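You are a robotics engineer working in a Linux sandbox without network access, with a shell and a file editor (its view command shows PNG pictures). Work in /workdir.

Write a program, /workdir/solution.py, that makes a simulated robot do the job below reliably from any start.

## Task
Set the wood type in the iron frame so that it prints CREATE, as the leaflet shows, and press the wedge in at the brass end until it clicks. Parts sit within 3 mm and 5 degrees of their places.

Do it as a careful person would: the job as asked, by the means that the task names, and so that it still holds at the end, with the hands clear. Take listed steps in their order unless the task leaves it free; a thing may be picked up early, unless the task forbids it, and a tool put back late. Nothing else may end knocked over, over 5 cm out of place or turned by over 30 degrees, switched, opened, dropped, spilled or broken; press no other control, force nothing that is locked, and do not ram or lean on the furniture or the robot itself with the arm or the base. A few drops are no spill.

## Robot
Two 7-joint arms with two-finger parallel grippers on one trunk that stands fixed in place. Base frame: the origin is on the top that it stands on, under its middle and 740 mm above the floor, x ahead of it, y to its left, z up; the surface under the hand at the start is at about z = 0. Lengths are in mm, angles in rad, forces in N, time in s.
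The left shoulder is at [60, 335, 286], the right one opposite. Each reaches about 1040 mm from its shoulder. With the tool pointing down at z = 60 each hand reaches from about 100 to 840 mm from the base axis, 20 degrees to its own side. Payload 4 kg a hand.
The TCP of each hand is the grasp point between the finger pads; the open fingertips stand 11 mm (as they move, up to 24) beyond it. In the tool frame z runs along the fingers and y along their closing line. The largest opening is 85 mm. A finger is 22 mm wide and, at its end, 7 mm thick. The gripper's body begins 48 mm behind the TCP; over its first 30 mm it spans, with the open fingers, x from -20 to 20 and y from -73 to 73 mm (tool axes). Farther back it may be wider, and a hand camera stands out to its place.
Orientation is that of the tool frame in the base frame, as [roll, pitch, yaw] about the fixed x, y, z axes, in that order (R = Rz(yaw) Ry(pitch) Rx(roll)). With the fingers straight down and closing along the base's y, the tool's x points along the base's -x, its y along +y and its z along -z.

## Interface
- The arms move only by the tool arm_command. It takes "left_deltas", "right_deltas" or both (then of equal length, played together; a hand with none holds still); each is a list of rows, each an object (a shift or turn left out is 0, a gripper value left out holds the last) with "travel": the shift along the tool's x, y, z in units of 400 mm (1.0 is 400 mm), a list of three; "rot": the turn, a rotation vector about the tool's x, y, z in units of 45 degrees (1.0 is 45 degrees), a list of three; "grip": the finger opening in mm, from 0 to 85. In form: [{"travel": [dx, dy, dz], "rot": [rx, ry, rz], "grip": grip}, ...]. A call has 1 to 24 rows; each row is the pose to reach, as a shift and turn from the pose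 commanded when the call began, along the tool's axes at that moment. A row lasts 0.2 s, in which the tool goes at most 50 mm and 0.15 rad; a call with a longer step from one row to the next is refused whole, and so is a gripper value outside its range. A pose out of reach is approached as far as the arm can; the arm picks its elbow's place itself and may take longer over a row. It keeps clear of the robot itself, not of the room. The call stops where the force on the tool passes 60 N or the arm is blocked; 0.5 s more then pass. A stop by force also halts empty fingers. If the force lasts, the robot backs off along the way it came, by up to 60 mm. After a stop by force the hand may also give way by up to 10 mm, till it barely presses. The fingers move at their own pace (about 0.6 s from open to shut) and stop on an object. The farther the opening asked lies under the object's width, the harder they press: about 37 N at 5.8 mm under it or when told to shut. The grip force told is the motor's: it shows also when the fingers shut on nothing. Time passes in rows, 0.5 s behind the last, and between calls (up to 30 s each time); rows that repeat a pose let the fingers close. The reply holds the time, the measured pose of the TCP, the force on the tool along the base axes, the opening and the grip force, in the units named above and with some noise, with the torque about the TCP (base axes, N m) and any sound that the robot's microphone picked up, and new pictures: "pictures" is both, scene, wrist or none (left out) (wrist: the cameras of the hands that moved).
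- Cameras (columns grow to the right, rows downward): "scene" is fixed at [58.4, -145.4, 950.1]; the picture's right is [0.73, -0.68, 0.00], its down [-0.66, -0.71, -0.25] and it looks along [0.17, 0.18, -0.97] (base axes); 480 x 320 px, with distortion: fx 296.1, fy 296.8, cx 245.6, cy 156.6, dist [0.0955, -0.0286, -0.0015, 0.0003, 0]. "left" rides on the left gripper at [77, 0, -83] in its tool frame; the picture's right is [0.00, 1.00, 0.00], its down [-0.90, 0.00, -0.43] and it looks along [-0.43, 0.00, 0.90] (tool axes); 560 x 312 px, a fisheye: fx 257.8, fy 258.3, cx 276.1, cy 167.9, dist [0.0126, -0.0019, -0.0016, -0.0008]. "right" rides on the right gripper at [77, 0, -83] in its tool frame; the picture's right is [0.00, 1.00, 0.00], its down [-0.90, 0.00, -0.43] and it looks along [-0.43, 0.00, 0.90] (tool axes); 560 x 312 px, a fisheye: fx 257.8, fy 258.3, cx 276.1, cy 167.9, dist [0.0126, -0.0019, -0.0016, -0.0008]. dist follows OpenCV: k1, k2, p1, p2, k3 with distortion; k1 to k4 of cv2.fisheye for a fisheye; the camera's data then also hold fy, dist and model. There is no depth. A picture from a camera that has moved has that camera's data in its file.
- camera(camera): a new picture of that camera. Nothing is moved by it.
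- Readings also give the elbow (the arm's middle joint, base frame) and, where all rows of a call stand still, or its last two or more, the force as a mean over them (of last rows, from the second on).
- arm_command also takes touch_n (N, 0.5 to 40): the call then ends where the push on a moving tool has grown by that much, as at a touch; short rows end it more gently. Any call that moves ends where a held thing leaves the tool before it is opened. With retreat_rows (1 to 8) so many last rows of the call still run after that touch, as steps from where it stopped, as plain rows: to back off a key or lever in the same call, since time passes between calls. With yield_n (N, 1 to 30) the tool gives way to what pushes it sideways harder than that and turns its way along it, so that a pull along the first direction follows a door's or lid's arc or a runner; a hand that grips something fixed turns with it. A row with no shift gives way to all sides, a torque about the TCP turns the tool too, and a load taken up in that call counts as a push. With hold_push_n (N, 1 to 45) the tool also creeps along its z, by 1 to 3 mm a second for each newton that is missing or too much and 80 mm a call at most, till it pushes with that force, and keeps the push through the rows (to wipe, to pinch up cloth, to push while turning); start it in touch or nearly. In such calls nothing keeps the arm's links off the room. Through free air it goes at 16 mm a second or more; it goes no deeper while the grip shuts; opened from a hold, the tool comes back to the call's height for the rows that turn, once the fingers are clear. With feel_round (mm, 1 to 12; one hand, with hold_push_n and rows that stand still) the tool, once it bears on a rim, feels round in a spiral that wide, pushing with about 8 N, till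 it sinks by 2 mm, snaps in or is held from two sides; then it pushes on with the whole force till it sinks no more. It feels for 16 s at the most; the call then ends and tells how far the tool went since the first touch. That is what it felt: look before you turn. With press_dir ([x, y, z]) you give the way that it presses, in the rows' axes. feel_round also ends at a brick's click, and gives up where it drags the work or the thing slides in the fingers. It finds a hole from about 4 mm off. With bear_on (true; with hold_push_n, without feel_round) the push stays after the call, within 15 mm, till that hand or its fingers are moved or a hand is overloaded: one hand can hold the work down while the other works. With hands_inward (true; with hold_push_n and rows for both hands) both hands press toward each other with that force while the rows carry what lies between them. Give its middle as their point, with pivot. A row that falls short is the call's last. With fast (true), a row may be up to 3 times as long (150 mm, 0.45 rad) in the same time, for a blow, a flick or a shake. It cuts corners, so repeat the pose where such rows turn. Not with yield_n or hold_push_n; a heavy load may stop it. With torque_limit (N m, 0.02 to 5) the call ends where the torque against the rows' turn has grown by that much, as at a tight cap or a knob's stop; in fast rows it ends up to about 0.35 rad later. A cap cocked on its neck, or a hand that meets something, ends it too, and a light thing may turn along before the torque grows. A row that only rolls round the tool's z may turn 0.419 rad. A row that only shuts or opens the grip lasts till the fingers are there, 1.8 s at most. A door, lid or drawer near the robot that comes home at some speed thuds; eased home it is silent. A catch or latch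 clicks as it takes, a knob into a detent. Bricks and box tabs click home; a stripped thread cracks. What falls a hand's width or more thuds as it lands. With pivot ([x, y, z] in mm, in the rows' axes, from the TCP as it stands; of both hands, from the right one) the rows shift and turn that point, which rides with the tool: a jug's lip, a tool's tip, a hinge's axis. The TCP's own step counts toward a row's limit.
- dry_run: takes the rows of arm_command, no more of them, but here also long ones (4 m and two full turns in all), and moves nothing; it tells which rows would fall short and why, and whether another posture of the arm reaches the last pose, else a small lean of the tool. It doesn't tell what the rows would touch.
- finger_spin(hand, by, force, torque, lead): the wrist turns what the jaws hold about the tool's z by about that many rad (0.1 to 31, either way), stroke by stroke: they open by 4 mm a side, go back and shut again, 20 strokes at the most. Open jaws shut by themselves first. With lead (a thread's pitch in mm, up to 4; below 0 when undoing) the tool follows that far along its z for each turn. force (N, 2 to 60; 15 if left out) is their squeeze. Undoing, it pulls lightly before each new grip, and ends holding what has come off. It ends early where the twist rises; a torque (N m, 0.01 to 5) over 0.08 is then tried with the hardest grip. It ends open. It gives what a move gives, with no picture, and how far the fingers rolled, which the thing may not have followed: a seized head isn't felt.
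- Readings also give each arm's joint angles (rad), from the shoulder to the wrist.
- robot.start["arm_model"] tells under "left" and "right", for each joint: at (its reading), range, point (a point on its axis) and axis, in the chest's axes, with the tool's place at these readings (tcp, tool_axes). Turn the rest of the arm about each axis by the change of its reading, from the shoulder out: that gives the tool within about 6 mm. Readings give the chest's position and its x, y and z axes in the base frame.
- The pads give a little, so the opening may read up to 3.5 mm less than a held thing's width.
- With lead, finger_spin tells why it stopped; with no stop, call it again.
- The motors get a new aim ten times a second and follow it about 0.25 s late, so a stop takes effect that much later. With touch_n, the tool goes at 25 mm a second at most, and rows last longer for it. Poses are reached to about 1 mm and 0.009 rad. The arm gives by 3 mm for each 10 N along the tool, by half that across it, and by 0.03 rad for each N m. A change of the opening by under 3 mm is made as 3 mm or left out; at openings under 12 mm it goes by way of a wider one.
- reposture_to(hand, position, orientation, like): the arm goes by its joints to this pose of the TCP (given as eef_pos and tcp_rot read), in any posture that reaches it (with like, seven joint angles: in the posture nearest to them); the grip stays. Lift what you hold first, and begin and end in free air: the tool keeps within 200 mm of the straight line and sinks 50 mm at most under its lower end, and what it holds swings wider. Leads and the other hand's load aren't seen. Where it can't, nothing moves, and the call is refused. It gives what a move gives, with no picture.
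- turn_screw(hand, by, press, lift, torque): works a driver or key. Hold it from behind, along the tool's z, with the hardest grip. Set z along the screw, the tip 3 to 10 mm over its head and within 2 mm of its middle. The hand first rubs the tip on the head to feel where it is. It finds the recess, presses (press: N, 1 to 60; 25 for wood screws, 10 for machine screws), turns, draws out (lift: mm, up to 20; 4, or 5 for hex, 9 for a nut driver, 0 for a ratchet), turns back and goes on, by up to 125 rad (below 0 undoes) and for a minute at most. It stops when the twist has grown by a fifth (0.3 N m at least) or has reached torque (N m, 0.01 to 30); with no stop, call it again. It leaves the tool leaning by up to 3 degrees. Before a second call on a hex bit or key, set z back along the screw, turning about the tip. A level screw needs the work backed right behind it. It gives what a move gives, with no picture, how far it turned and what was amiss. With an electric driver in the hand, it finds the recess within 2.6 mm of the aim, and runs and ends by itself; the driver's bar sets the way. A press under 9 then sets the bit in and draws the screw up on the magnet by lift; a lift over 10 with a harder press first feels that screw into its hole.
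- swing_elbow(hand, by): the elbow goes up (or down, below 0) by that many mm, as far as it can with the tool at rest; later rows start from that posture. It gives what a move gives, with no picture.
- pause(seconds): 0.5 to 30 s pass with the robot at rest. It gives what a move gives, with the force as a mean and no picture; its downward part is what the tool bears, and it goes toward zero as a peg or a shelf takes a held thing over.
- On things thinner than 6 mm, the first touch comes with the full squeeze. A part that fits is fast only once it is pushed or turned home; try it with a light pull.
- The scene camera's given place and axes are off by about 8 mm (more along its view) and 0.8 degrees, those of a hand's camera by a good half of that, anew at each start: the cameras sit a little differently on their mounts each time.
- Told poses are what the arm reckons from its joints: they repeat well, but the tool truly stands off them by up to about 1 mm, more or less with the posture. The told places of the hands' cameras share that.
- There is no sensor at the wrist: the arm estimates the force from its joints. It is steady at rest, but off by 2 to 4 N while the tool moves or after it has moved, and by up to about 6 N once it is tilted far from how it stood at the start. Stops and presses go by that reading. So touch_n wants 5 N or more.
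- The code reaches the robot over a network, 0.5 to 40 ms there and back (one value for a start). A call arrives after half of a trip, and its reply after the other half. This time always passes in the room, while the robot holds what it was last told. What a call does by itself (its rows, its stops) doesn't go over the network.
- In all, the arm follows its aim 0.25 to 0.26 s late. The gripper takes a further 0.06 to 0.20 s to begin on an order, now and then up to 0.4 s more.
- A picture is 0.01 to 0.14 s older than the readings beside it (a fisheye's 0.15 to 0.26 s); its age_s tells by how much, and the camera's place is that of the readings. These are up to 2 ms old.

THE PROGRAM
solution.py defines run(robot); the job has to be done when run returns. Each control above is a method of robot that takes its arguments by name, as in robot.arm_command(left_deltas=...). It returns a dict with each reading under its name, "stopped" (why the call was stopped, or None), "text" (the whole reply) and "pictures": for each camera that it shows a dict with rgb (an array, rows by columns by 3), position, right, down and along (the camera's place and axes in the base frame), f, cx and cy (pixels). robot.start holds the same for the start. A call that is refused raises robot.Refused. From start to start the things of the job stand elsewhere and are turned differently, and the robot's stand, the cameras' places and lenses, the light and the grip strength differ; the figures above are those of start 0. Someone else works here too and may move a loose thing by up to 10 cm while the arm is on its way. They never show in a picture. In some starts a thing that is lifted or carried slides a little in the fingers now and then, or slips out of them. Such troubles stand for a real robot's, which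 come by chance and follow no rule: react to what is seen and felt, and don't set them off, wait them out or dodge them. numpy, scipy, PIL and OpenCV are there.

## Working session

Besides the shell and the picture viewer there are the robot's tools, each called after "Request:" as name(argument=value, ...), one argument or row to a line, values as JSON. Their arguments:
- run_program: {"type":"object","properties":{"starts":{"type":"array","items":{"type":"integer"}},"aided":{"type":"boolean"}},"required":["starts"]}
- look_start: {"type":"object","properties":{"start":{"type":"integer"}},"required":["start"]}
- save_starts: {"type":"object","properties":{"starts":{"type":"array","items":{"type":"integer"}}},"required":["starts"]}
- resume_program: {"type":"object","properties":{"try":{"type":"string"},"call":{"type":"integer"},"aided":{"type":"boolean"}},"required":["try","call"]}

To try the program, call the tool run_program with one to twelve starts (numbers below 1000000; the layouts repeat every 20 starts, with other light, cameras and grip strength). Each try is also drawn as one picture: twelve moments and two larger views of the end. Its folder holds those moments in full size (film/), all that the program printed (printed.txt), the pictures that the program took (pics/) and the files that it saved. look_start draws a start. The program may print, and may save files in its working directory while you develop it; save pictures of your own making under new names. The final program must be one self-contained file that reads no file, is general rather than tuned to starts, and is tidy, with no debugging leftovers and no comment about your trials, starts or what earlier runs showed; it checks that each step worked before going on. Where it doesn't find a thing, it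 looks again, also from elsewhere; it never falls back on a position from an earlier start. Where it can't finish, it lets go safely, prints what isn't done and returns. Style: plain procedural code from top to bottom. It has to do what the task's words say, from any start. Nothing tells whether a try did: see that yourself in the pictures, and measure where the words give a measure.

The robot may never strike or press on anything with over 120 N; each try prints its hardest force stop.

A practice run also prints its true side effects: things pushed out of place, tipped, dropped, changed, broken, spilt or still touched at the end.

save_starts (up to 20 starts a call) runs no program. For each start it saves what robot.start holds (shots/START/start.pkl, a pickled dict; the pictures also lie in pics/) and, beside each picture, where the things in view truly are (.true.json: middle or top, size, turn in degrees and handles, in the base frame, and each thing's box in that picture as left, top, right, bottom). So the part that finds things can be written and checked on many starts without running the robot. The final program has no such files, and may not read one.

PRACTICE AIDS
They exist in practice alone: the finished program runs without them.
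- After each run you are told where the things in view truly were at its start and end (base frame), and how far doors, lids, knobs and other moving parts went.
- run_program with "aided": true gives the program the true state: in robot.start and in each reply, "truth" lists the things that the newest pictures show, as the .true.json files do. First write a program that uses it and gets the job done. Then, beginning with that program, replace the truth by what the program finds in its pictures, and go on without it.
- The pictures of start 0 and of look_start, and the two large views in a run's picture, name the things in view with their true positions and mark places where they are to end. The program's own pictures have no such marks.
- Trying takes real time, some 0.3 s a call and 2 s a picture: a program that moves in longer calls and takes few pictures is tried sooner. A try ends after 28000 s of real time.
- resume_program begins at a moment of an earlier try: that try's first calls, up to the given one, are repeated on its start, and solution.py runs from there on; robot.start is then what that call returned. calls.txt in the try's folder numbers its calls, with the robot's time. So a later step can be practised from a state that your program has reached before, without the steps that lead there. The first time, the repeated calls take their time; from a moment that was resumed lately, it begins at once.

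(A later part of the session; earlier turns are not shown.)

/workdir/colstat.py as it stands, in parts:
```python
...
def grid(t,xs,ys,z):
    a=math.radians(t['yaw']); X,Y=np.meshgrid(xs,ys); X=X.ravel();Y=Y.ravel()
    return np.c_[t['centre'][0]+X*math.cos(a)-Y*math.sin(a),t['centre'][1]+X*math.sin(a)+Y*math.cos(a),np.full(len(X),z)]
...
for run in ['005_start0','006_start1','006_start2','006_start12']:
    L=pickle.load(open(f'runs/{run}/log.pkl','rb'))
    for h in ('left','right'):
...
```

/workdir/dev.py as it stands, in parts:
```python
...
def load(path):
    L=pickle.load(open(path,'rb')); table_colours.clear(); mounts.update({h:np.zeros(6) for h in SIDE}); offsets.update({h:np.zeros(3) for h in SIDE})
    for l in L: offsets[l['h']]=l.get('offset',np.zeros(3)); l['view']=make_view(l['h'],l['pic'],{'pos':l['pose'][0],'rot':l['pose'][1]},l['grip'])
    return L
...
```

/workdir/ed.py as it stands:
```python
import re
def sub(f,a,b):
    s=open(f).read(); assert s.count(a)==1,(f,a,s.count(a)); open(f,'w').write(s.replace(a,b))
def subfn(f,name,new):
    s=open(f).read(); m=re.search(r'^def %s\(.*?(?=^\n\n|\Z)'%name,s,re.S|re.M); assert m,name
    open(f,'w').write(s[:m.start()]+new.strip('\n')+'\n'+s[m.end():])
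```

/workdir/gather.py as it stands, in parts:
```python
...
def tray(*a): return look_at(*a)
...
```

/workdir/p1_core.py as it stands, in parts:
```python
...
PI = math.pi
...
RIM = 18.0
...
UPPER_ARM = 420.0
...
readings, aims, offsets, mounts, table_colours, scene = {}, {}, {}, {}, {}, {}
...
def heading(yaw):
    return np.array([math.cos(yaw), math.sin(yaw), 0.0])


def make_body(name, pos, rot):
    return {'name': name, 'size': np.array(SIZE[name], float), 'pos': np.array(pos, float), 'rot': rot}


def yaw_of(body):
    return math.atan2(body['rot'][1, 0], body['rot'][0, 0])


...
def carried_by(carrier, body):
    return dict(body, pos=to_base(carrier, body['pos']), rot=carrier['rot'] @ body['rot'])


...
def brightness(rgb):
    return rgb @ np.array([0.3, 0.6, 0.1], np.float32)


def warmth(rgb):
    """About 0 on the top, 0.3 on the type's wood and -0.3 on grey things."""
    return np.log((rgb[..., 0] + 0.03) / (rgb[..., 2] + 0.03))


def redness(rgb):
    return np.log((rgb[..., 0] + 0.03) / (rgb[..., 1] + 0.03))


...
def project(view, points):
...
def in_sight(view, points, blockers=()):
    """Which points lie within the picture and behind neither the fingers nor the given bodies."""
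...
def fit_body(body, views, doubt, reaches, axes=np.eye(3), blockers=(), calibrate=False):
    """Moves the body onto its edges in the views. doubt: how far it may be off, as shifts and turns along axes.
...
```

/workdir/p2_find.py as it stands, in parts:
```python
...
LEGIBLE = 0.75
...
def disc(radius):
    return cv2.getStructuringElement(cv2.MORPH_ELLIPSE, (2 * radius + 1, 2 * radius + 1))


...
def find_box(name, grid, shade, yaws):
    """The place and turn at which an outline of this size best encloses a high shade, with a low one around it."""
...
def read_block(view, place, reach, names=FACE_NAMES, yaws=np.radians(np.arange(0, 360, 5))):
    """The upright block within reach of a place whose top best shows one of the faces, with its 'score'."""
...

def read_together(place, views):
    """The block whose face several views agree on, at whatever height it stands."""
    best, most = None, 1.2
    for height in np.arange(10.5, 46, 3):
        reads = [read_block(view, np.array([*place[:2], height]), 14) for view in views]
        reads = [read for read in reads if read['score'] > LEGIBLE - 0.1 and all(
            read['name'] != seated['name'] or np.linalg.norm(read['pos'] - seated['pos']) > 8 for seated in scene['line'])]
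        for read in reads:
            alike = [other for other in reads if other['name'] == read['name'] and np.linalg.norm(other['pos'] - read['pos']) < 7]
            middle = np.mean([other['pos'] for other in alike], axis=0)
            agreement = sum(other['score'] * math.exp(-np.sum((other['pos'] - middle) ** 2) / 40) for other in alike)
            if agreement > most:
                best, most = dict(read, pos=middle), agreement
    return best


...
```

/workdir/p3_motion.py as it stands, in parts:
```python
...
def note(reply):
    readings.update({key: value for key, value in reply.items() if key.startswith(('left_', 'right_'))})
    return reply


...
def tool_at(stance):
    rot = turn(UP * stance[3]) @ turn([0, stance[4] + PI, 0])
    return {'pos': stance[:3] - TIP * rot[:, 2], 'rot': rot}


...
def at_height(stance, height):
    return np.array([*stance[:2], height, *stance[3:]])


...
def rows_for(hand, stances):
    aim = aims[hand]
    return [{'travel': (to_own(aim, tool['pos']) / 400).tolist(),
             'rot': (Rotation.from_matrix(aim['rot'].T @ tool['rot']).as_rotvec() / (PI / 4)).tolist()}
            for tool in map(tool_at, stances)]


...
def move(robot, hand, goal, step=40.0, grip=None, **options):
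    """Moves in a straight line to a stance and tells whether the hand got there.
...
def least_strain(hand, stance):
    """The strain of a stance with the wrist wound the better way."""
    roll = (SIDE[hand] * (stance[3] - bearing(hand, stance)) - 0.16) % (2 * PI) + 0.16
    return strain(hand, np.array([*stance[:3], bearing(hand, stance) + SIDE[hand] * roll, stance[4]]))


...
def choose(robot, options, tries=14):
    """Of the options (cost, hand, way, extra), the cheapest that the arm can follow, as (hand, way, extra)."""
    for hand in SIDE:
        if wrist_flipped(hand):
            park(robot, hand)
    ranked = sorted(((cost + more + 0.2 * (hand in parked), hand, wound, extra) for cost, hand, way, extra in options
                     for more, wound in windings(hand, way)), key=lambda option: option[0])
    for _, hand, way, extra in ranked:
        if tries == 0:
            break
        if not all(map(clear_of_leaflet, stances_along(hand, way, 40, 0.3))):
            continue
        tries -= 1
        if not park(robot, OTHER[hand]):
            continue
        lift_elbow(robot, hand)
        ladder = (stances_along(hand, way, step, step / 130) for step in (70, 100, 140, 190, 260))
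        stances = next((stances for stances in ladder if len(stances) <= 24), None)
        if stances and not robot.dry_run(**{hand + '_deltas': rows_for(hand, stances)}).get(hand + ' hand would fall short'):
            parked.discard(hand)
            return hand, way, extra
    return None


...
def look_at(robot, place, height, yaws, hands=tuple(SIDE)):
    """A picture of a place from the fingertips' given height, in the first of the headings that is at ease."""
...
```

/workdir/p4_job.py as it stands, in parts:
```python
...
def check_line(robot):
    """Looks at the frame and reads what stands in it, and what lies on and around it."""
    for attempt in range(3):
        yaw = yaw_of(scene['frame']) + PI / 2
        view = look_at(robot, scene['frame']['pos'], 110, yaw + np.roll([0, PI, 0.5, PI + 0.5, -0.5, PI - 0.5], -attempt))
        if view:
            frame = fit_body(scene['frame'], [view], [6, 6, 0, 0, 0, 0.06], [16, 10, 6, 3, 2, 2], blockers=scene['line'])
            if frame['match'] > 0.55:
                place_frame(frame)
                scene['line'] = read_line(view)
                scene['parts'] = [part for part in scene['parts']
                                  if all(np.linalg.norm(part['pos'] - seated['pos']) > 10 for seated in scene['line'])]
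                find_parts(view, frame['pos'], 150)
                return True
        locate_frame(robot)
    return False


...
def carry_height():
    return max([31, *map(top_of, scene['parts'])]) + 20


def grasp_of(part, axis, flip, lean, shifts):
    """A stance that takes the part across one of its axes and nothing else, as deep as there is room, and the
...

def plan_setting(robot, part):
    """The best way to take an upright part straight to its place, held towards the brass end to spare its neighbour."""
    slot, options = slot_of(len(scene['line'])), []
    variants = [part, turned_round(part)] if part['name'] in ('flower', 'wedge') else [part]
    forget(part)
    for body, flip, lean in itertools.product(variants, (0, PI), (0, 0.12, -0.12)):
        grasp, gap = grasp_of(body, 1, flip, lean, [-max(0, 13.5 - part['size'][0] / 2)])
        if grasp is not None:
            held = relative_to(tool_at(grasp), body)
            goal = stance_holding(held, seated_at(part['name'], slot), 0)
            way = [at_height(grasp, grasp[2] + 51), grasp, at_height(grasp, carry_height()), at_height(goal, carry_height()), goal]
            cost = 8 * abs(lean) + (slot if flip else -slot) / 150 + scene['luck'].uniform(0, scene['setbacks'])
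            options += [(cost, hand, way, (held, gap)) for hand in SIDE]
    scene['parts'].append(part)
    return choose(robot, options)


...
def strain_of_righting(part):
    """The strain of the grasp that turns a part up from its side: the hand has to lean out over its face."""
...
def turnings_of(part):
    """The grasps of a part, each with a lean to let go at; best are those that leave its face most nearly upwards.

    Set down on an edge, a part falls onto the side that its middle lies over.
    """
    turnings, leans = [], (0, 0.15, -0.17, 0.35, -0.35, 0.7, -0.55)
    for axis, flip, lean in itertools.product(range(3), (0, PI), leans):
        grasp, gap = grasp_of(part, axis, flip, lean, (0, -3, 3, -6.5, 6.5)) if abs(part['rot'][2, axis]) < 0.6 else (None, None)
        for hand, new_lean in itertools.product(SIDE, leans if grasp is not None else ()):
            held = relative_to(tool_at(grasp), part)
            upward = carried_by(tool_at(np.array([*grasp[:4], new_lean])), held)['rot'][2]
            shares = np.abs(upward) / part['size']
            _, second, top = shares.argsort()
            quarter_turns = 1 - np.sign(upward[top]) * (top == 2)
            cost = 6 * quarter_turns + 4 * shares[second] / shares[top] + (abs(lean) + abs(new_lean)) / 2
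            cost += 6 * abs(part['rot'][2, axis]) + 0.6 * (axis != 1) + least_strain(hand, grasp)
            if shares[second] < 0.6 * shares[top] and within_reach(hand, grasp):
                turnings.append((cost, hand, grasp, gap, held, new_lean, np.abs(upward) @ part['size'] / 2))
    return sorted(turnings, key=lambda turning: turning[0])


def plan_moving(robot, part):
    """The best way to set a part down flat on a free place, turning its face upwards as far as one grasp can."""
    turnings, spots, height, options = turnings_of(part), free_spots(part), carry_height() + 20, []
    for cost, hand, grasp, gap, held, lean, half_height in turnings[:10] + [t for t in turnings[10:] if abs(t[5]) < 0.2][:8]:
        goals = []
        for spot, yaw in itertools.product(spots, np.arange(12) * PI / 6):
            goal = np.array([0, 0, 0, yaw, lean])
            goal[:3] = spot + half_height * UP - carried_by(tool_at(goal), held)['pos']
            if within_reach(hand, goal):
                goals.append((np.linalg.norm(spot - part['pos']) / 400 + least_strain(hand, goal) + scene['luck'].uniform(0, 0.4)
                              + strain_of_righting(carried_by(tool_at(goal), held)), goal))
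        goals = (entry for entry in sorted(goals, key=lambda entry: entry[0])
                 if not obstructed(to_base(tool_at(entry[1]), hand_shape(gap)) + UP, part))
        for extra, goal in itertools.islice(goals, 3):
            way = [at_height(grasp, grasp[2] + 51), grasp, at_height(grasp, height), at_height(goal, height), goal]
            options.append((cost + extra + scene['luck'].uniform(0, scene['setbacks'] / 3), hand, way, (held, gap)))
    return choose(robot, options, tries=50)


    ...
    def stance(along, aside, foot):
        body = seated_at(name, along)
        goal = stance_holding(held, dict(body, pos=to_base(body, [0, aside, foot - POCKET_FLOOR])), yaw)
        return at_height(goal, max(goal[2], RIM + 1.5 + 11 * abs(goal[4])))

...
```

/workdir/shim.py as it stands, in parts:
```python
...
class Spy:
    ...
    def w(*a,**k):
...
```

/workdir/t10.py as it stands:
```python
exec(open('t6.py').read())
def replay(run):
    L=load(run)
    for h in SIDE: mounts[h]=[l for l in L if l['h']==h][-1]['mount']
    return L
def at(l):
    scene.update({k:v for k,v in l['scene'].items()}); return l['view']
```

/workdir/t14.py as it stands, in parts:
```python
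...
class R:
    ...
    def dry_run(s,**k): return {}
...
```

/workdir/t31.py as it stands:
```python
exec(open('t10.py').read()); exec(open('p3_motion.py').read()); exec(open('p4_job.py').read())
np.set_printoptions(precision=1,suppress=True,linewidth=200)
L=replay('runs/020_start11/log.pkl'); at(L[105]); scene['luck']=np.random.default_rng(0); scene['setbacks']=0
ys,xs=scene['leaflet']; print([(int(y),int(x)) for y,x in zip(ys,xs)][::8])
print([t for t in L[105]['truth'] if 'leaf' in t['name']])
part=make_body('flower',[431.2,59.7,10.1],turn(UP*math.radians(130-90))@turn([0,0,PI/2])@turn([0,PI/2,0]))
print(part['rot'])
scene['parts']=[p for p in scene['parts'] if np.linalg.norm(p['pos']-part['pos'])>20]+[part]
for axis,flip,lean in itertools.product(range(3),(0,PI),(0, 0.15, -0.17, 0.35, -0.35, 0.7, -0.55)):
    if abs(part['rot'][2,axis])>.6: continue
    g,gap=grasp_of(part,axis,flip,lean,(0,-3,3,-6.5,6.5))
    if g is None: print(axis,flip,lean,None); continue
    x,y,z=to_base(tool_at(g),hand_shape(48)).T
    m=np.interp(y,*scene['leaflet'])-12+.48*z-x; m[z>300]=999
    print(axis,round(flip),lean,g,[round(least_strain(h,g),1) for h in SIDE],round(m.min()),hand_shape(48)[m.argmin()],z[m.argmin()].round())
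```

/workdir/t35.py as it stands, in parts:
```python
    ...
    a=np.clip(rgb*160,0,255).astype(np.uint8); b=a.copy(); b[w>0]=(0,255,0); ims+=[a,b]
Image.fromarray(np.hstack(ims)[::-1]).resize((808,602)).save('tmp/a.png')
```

```bash
cd /workdir; grep -h "WIDE\|BLOCKED\|REFUSED\|REPOSTURE" runs/023_*/printed.txt | cut -c1-220; grep -n -B6 -A3 "WIDE" runs/023_start17/printed.txt | cut -c1-200 | head -40; cat > t36.py <<'E'
import pickle,glob,numpy as np,math
for f in sorted(glob.glob('runs/01[4-9]_*/log.pkl')+glob.glob('runs/02*/log.pkl')):
    L=pickle.load(open(f,'rb')); T={t['name']:t for l in L for t in l['truth'] or []}
    fr=T['iron type frame']; r=lambda n:(T[n]['yaw']-fr['yaw']+90)%360-90
    print(f[5:16],'w',r('red wedge'),'f',r('flower block'),end=' | ')
print(); print(T['red wedge'],T['flower block'])
E
python t36.py
```

```text
014_start0/ w 180.0 f 180.0 | 014_start12 w 181.0 f 180.0 | 014_start2/ w 175.0 f 174.0 | 014_start3/ w 0.0 f 0.0 | 014_start5/ w 179.0 f 0.0 | 014_start7/ w -65.0 f -47.0 | 015_start0/ w 180.0 f 180.0 | 015_start1/ w 181.0 f 0.0 | 015_start16 w 180.0 f 180.0 | 015_start2/ w 180.0 f 180.0 | 015_start4/ w 180.0 f 0.0 | 015_start6/ w 180.0 f 180.0 | 015_start7/ w 180.0 f 0.0 | 015_start8/ w 180.0 f 180.0 | 016_start10 w 86.0 f 90.0 | 016_start3/ w -10.0 f -2.0 | 016_start5/ w 0.0 f 180.0 | 016_start9/ w 180.0 f 180.0 | 017_start10 w 180.0 f 0.0 | 017_start3/ w 0.0 f 0.0 | 017_start5/ w 132.0 f 141.0 | 017_start9/ w 97.0 f 108.0 | 018_start5/ w 180.0 f 180.0 | 019_start9/ w 180.0 f 180.0 | 020_start11 w 147.0 f -2.0 | 020_start12 w 180.0 f 180.0 | 020_start13 w 0.0 f 0.0 | 020_start15 w -1.0 f 0.0 | 020_start18 w 181.0 f 180.0 | 020_start19 w 180.0 f 180.0 | 021_start11 w 147.0 f -2.0 | 022_start11 w 180.0 f 0.0 | 023_start0/ w 180.0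 f 180.0 | 023_start1/ w 180.0 f 0.0 | 023_start14 w 180.0 f 0.0 | 023_start17 w 180.0 f 180.0 | 023_start2/ w 180.0 f 180.0 | 023_start4/ w 180.0 f 0.0 | 023_start6/ w 181.0 f 180.0 | 023_start7/ w 180.0 f 0.0 | 
{'name': 'red wedge', 'centre': [295.0, 138.0, 19.0], 'size': [14.0, 31.0, 21.0], 'yaw': 160.0, 'tilt': 0, 'foot_top_z': [8.0, 29.0]} {'name': 'flower block', 'centre': [311.0, 132.0, 20.0], 'size': [20.0, 32.0, 23.0], 'yaw': -20.0, 'tilt': 0, 'foot_top_z': [8.0, 31.0]}
```

```bash
cd /workdir; grep -n "swing [lr] " runs/023_start17/printed.txt | awk -F'[][,]' '{ if ($3<-440 || $7<-440) print }' | cut -c1-200; grep -n -B8 -A4 "\-515" runs/023_start17/printed.txt | cut -c1-220; cat > t37.py <<'E'
exec(open('t10.py').read())
from PIL import Image
ims=[]
for run in ('020_start12','023_start1','023_start4'):
  L=replay(f'runs/{run}/log.pkl')
  for l in L:
    if 'examine' not in l['tag']: continue
    v=at(l); w=[t for t in l['truth'] if 'wedge' in t['name'] and 'tray' not in t['name']]
    if not w: continue
    P=np.array(w[0]['centre'])
    if np.linalg.norm(P[:2]-l['pose'][0][:2])<40:
        x,y=project(v,P).astype(int); im=np.pad(l['pic']['rgb'],((35,35),(35,35),(0,0)))[y:y+70,x:x+70]
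        ims.append(np.array(Image.fromarray(im).resize((210,210),Image.BICUBIC)))
ims=ims[:18]; ims+=[ims[0]*0]*(-len(ims)%6)
Image.fromarray(np.vstack([np.hstack(ims[i:i+6]) for i in range(0,len(ims),6)])).save('tmp/a.png')
E
python t37.py
```

```text
1:    swing r [212.9, -500.1, 639.0] -> [151.1, -378.0, 694.0] [ 0.2  0.6 -0.2]
```

View /workdir/tmp/a.png

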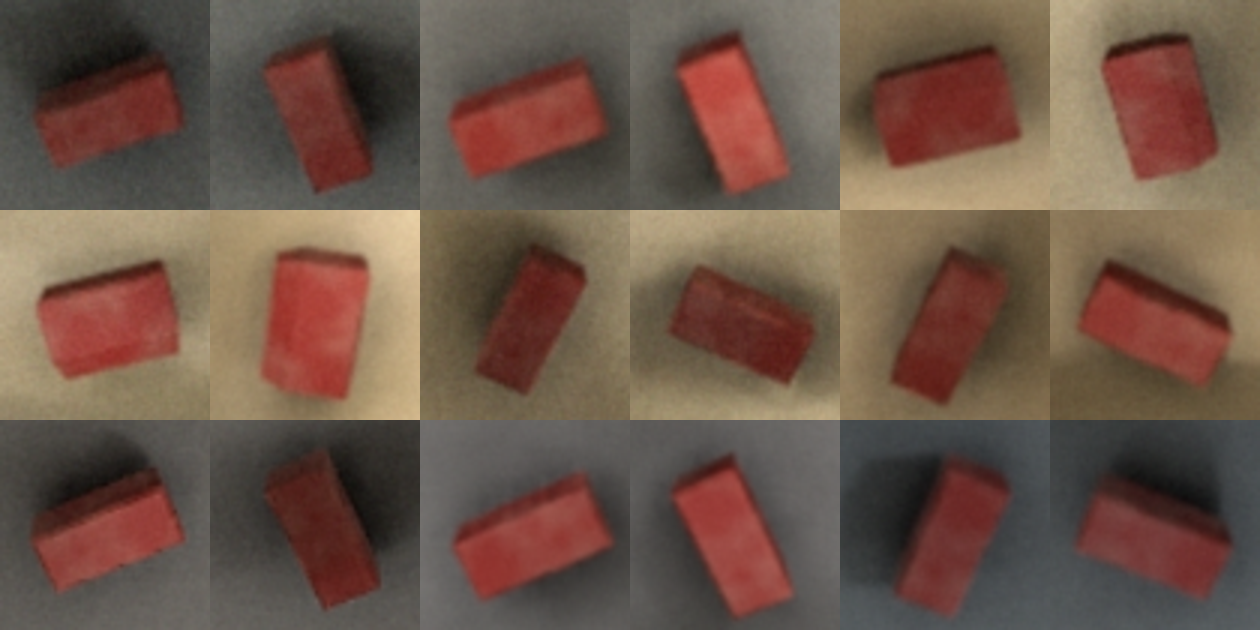

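```bash
cd /workdir; sh mk.sh; awk 'length>120 {print FILENAME":"FNR": "length": "$0}' p1_core.py p2_find.py p3_motion.py p4_job.py; python - <<'E'
import re,ast
s=open('/workdir/solution.py').read(); t=ast.parse(s)
names=[n.name for n in t.body if isinstance(n,ast.FunctionDef)]+[x.id for n in t.body if isinstance(n,ast.Assign) for x in ast.walk(n.targets[0]) if isinstance(x,ast.Name)]
print([n for n in names if len(re.findall(r'\b%s\b'%n,s))<2]); print(re.findall(r'open\(|truth|pickle|print\(.*',s))
E
python -m pyflakes solution.py; python --version
```

```text
1297 solution.py
p1_core.py:159: 124:         clear &= ~((share < 1) & (back > -2) & (aside > -1 - 2 * (back > 30)) & (aside < 12 + 6 * np.maximum(back - 20, 0)))
p1_core.py:195: 126:         samples += [(start + along * way, way, normals) for along in np.linspace(1.5, length - 1.5, int(min(length / 2, 40)))]
p2_find.py:88: 125:         white |= cv2.morphologyEx(np.uint8(seen & (warmth(rgb) < -0.15) & (brightness(rgb) > 0.75)), cv2.MORPH_OPEN, disc(1))
p2_find.py:100: 125:     frame = find_box('frame', grid, np.clip(0.8 - brightness(rgb), -0.1, 0.4) * seen * 2.5, np.radians(np.arange(0, 180, 2)))
p2_find.py:145: 126:     seen &= (on_top[..., 0] < np.interp(on_top[..., 1], *scene['leaflet']) - 5) & (np.hypot(grid[..., 0], grid[..., 1]) > 120)
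p2_find.py:160: 123:         part = make_body('wedge', place, np.eye(3)) if np.median(redness(rgb)[near]) > 0.4 else read_block(view, place, 12)
p2_find.py:164: 135:         solid = np.percentile(warm[near], 85) > 0.03 if part['name'] != 'stray' else np.median(warm[near]) > 0.08 and depth.max() > 4.5
p2_find.py:200: 123:             read['name'] != seated['name'] or np.linalg.norm(read['pos'] - seated['pos']) > 8 for seated in scene['line'])]
p2_find.py:202: 130:             alike = [other for other in reads if other['name'] == read['name'] and np.linalg.norm(other['pos'] - read['pos']) < 7]
p3_motion.py:101: 121:         note(robot.arm_command(**{hand + '_deltas': [{'rot': (share * askew / (PI / 4)).tolist()} for share in shares]}))
p3_motion.py:163: 125:     elbow = arm * along / span + (arm * slant / span - fingers) * math.sqrt((UPPER_ARM ** 2 - along ** 2) / (1 - slant ** 2))
p3_motion.py:213: 128:             for turns in (0,) if i and abs(yaw - last[3]) < 1e-6 and np.allclose(last[:2], stance[:2], atol=50) else (0, -1, 1):
p3_motion.py:238: 125:         if stances and not robot.dry_run(**{hand + '_deltas': rows_for(hand, stances)}).get(hand + ' hand would fall short'):
p4_job.py:39: 133:             views.append(look_at(robot, frame['pos'] + ahead * heading(yaws[k]), height, yaws[k] + np.array([0, 0.4, -0.4]), [hand]))
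p4_job.py:45: 134:         fit = fit_body(dict(frame, pos=frame['pos'] + shift), views, [10, 10, 0, 0, 0, 0.1], [24, 16, 10, 6, 4, 3, 3], calibrate=True)
p4_job.py:79: 122:         view = look_at(robot, scene['frame']['pos'], 110, yaw + np.roll([0, PI, 0.5, PI + 0.5, -0.5, PI - 0.5], -attempt))
p4_job.py:81: 121:             frame = fit_body(scene['frame'], [view], [6, 6, 0, 0, 0, 0.06], [16, 10, 6, 3, 2, 2], blockers=scene['line'])
p4_job.py:95: 133:     places = [tray['pos'] for tray in scene['trays']] + [np.array([x, y, 0]) for y in (40, 300, -240, 480, -420) for x in (220, 380)]
p4_job.py:162: 131:             way = [at_height(grasp, grasp[2] + 51), grasp, at_height(grasp, carry_height()), at_height(goal, carry_height()), goal]
p4_job.py:204: 129:         grasp, gap = grasp_of(part, axis, flip, lean, (0, -3, 3, -6.5, 6.5)) if abs(part['rot'][2, axis]) < 0.6 else (None, None)
p4_job.py:221: 125:     for cost, hand, grasp, gap, held, lean, half_height in turnings[:10] + [t for t in turnings[10:] if abs(t[5]) < 0.2][:8]:
p4_job.py:227: 129:                 goals.append((np.linalg.norm(spot - part['pos']) / 400 + least_strain(hand, goal) + scene['luck'].uniform(0, 0.4)
p4_job.py:255: 122:         seen = read_block(view, expected['pos'], 10, [part['name']], yaw_of(expected) + np.radians(np.arange(-12, 13, 3)))
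p4_job.py:265: 128:     if move(robot, hand, at_height(grasp, grasp[2] + 25), step=15, touch_n=12) and move(robot, hand, grasp, step=3, touch_n=10):
p4_job.py:310: 142:         lowered = move(robot, hand, stance(along, aside, 36), step=10) and move(robot, hand, stance(along, aside, RIM + 5), step=3, touch_n=8)
p4_job.py:355: 123:     """One step towards the next part of the line: sets it, or rights it, or clears its way. Tells whether it went well."""
p4_job.py:403: 121:     chosen = choose(robot, [(0, hand, [np.array([*place, height, yaw_of(wedge) + flip, 0]) for height in (60, 28)], None)
[]
["print(f'Not done: {undone}.' if undone else 'CREATE is set and the wedge has clicked.')"]
Python 3.13.15
python3.13: No module named pyflakes
```

```bash
cd /workdir; mkdir -p bak; cp p1_core.py p2_find.py p3_motion.py p4_job.py bak/; python - <<'E'
from ed import *
f='p1_core.py'
sub(f,'''        clear &= ~((share < 1) & (back > -2) & (aside > -1 - 2 * (back > 30)) & (aside < 12 + 6 * np.maximum(back - 20, 0)))
''','''        on_finger = (back > -2) & (aside > -1 - 2 * (back > 30)) & (aside < 12 + 6 * np.maximum(back - 20, 0))
        clear &= ~(on_finger & (share < 1))
''')
sub(f,'''        samples += [(start + along * way, way, normals) for along in np.linspace(1.5, length - 1.5, int(min(length / 2, 40)))]
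''','''        count = int(min(length / 2, 40))
        samples += [(start + along * way, way, normals) for along in np.linspace(1.5, length - 1.5, count)]
''')
f='p2_find.py'
sub(f,'''        white |= cv2.morphologyEx(np.uint8(seen & (warmth(rgb) < -0.15) & (brightness(rgb) > 0.75)), cv2.MORPH_OPEN, disc(1))
''','''        pale = seen & (warmth(rgb) < -0.15) & (brightness(rgb) > 0.75)
        white |= cv2.morphologyEx(np.uint8(pale), cv2.MORPH_OPEN, disc(1))
''')
sub(f,'''    frame = find_box('frame', grid, np.clip(0.8 - brightness(rgb), -0.1, 0.4) * seen * 2.5, np.radians(np.arange(0, 180, 2)))
''','''    dark = np.clip(0.8 - brightness(rgb), -0.1, 0.4) * seen * 2.5
    frame = find_box('frame', grid, dark, np.radians(np.arange(0, 180, 2)))
''')
sub(f,'''    seen &= (on_top[..., 0] < np.interp(on_top[..., 1], *scene['leaflet']) - 5) & (np.hypot(grid[..., 0], grid[..., 1]) > 120)
''','''    seen &= on_top[..., 0] < np.interp(on_top[..., 1], *scene['leaflet']) - 5
    seen &= np.hypot(grid[..., 0], grid[..., 1]) > 120
''')
sub(f,'''        part = make_body('wedge', place, np.eye(3)) if np.median(redness(rgb)[near]) > 0.4 else read_block(view, place, 12)
        if part.get('score', 1) < LEGIBLE:
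            part = make_body('stray', place, np.eye(3))
        odd[near | ~in_sight(view, grid, [dict(part, size=part['size'] + 4)])] = 0
        solid = np.percentile(warm[near], 85) > 0.03 if part['name'] != 'stray' else np.median(warm[near]) > 0.08 and depth.max() > 4.5
''','''        red = np.median(redness(rgb)[near]) > 0.4
        part = make_body('wedge', place, np.eye(3)) if red else read_block(view, place, 12)
        solid = np.percentile(warm[near], 85) > 0.03
        if not red and part['score'] < LEGIBLE:
            part = make_body('stray', place, np.eye(3))
            solid = np.median(warm[near]) > 0.08 and depth.max() > 4.5
        odd[near | ~in_sight(view, grid, [dict(part, size=part['size'] + 4)])] = 0
''')
sub(f,'''        reads = [read for read in reads if read['score'] > LEGIBLE - 0.1 and all(
            read['name'] != seated['name'] or np.linalg.norm(read['pos'] - seated['pos']) > 8 for seated in scene['line'])]
        for read in reads:
            alike = [other for other in reads if other['name'] == read['name'] and np.linalg.norm(other['pos'] - read['pos']) < 7]
''','''        reads = [read for read in reads if read['score'] > LEGIBLE - 0.1 and not same_as(read, scene['line'], 8)]
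        for read in reads:
            alike = same_as(read, reads, 7)
''')
sub(f,'''def read_together(place, views):''','''def same_as(part, others, within):
    return [other for other in others
            if other['name'] == part['name'] and np.linalg.norm(other['pos'] - part['pos']) < within]


def read_together(place, views):''')
f='p3_motion.py'
sub(f,'''        note(robot.arm_command(**{hand + '_deltas': [{'rot': (share * askew / (PI / 4)).tolist()} for share in shares]}))
''','''        rows = [{'rot': (share * askew / (PI / 4)).tolist()} for share in shares]
        note(robot.arm_command(**{hand + '_deltas': rows}))
''')
sub(f,'''    elbow = arm * along / span + (arm * slant / span - fingers) * math.sqrt((UPPER_ARM ** 2 - along ** 2) / (1 - slant ** 2))
''','''    across = (arm * slant / span - fingers) / math.sqrt(1 - slant ** 2)
    elbow = arm * along / span + across * math.sqrt(UPPER_ARM ** 2 - along ** 2)
''')
sub(f,'''            for turns in (0,) if i and abs(yaw - last[3]) < 1e-6 and np.allclose(last[:2], stance[:2], atol=50) else (0, -1, 1):
''','''            straight = i and abs(yaw - last[3]) < 1e-6 and np.allclose(last[:2], stance[:2], atol=50)
            for turns in (0,) if straight else (0, -1, 1):
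''')
sub(f,'''        stances = next((stances for stances in ladder if len(stances) <= 24), None)
        if stances and not robot.dry_run(**{hand + '_deltas': rows_for(hand, stances)}).get(hand + ' hand would fall short'):
''','''        rows = next((rows_for(hand, stances) for stances in ladder if len(stances) <= 24), None)
        if rows and not robot.dry_run(**{hand + '_deltas': rows}).get(hand + ' hand would fall short'):
''')
f='p4_job.py'
sub(f,'''            views.append(look_at(robot, frame['pos'] + ahead * heading(yaws[k]), height, yaws[k] + np.array([0, 0.4, -0.4]), [hand]))
''','''            place = frame['pos'] + ahead * heading(yaws[k])
            views.append(look_at(robot, place, height, yaws[k] + np.array([0, 0.4, -0.4]), [hand]))
''')
sub(f,'''views, [10, 10, 0, 0, 0, 0.1], [24, 16, 10, 6, 4, 3, 3], calibrate=True)''','''views, [10, 10, 0, 0, 0, 0.1], [24, 16, 10, 6, 4, 3, 3],
                       calibrate=True)''')
sub(f,'''        yaw = yaw_of(scene['frame']) + PI / 2
        view = look_at(robot, scene['frame']['pos'], 110, yaw + np.roll([0, PI, 0.5, PI + 0.5, -0.5, PI - 0.5], -attempt))
        if view:
            frame = fit_body(scene['frame'], [view], [6, 6, 0, 0, 0, 0.06], [16, 10, 6, 3, 2, 2], blockers=scene['line'])
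''','''        frame = scene['frame']
        yaws = yaw_of(frame) + PI / 2 + np.roll([0, PI, 0.5, PI + 0.5, -0.5, PI - 0.5], -attempt)
        view = look_at(robot, frame['pos'], 110, yaws)
        if view:
            frame = fit_body(frame, [view], [6, 6, 0, 0, 0, 0.06], [16, 10, 6, 3, 2, 2], blockers=scene['line'])
''')
sub(f,'''    places = [tray['pos'] for tray in scene['trays']] + [np.array([x, y, 0]) for y in (40, 300, -240, 480, -420) for x in (220, 380)]
''','''    places = [tray['pos'] for tray in scene['trays']]
    places += [np.array([x, y, 0]) for y in (40, 300, -240, 480, -420) for x in (220, 380)]
''')
sub(f,'''            way = [at_height(grasp, grasp[2] + 51), grasp, at_height(grasp, carry_height()), at_height(goal, carry_height()), goal]
            cost = 8 * abs(lean) + (slot if flip else -slot) / 150 + scene['luck'].uniform(0, scene['setbacks'])
            options += [(cost, hand, way, (held, gap)) for hand in SIDE]
''','''            cost = 8 * abs(lean) + (slot if flip else -slot) / 150 + scene['luck'].uniform(0, scene['setbacks'])
            options += [(cost, hand, way_between(grasp, goal, carry_height()), (held, gap)) for hand in SIDE]
''')
sub(f,'''def plan_setting(robot, part):''','''def way_between(grasp, goal, height):
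    """The stances of a carry: over the part, at it, lifted, over the goal, and at the goal."""
    return [at_height(grasp, grasp[2] + 51), grasp, at_height(grasp, height), at_height(goal, height), goal]


def plan_setting(robot, part):''')
sub(f,'''    for axis, flip, lean in itertools.product(range(3), (0, PI), leans):
        grasp, gap = grasp_of(part, axis, flip, lean, (0, -3, 3, -6.5, 6.5)) if abs(part['rot'][2, axis]) < 0.6 else (None, None)
''','''    for axis, flip, lean in itertools.product(np.flatnonzero(np.abs(part['rot'][2]) < 0.6), (0, PI), leans):
        grasp, gap = grasp_of(part, axis, flip, lean, (0, -3, 3, -6.5, 6.5))
''')
sub(f,'''    for cost, hand, grasp, gap, held, lean, half_height in turnings[:10] + [t for t in turnings[10:] if abs(t[5]) < 0.2][:8]:
''','''    nearly_upright = [turning for turning in turnings[10:] if abs(turning[5]) < 0.2]
    for cost, hand, grasp, gap, held, lean, half_height in turnings[:10] + nearly_upright[:8]:
''')
sub(f,'''                goals.append((np.linalg.norm(spot - part['pos']) / 400 + least_strain(hand, goal) + scene['luck'].uniform(0, 0.4)
                              + strain_of_righting(carried_by(tool_at(goal), held)), goal))
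''','''                strains = least_strain(hand, goal) + strain_of_righting(carried_by(tool_at(goal), held))
                goals.append((strains + np.linalg.norm(spot - part['pos']) / 400 + scene['luck'].uniform(0, 0.4), goal))
''')
sub(f,'''            way = [at_height(grasp, grasp[2] + 51), grasp, at_height(grasp, height), at_height(goal, height), goal]
            options.append((cost + extra + scene['luck'].uniform(0, scene['setbacks'] / 3), hand, way, (held, gap)))
''','''            extra += scene['luck'].uniform(0, scene['setbacks'] / 3)
            options.append((cost + extra, hand, way_between(grasp, goal, height), (held, gap)))
''')
sub(f,'''        seen = read_block(view, expected['pos'], 10, [part['name']], yaw_of(expected) + np.radians(np.arange(-12, 13, 3)))
''','''        yaws = yaw_of(expected) + np.radians(np.arange(-12, 13, 3))
        seen = read_block(view, expected['pos'], 10, [part['name']], yaws)
''')
sub(f,'''    if move(robot, hand, at_height(grasp, grasp[2] + 25), step=15, touch_n=12) and move(robot, hand, grasp, step=3, touch_n=10):
''','''    near = move(robot, hand, at_height(grasp, grasp[2] + 25), step=15, touch_n=12)
    if near and move(robot, hand, grasp, step=3, touch_n=10):
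''')
sub(f,'''        lowered = move(robot, hand, stance(along, aside, 36), step=10) and move(robot, hand, stance(along, aside, RIM + 5), step=3, touch_n=8)
''','''        lowered = (move(robot, hand, stance(along, aside, 36), step=10)
                   and move(robot, hand, stance(along, aside, RIM + 5), step=3, touch_n=8))
''')
sub(f,'''    """One step towards the next part of the line: sets it, or rights it, or clears its way. Tells whether it went well."""
''','''    """Sets the next part of the line, or rights it, or clears its way, and tells whether that went well."""
''')
sub(f,'''    chosen = choose(robot, [(0, hand, [np.array([*place, height, yaw_of(wedge) + flip, 0]) for height in (60, 28)], None)
                            for hand in SIDE for flip in (0, PI)])
''','''    ways = [[np.array([*place, height, yaw_of(wedge) + flip, 0]) for height in (60, 28)] for flip in (0, PI)]
    chosen = choose(robot, [(0, hand, way, None) for hand in SIDE for way in ways])
''')
E
sh mk.sh; awk 'length>120 {print FILENAME":"FNR": "length": "$0}' solution.py; python t31.py | tail -3; python t33.py | head -3 | cut -c1-200
```

```text
1323 solution.py
2 3 -0.35 [430.5  59.1   7.8   3.8  -0.3] [0.0, 0.0] -59 [105.  30. -70.] 59.0
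2 3 0.7 [431.7  60.1   9.3   3.8   0.7] [0.0, inf] 12 [11.  31.  23.3] 16.0
2 3 -0.55 [430.2  58.9   8.    3.8  -0.6] [0.0, np.float64(0.8)] -78 [105.  30. -70.] 33.0
[(-200, 478), (-168, 474), (-136, 474), (-104, 474), (-72, 474), (-40, 442), (-8, 442), (24, 442), (56, 442), (88, 446), (120, 462), (152, 474), (184, 474), (216, 474), (248, 474)]
0
20 look_at/search/next_part [221.6  33.3 213.4] [0.33, 0.34, 0.36]
```

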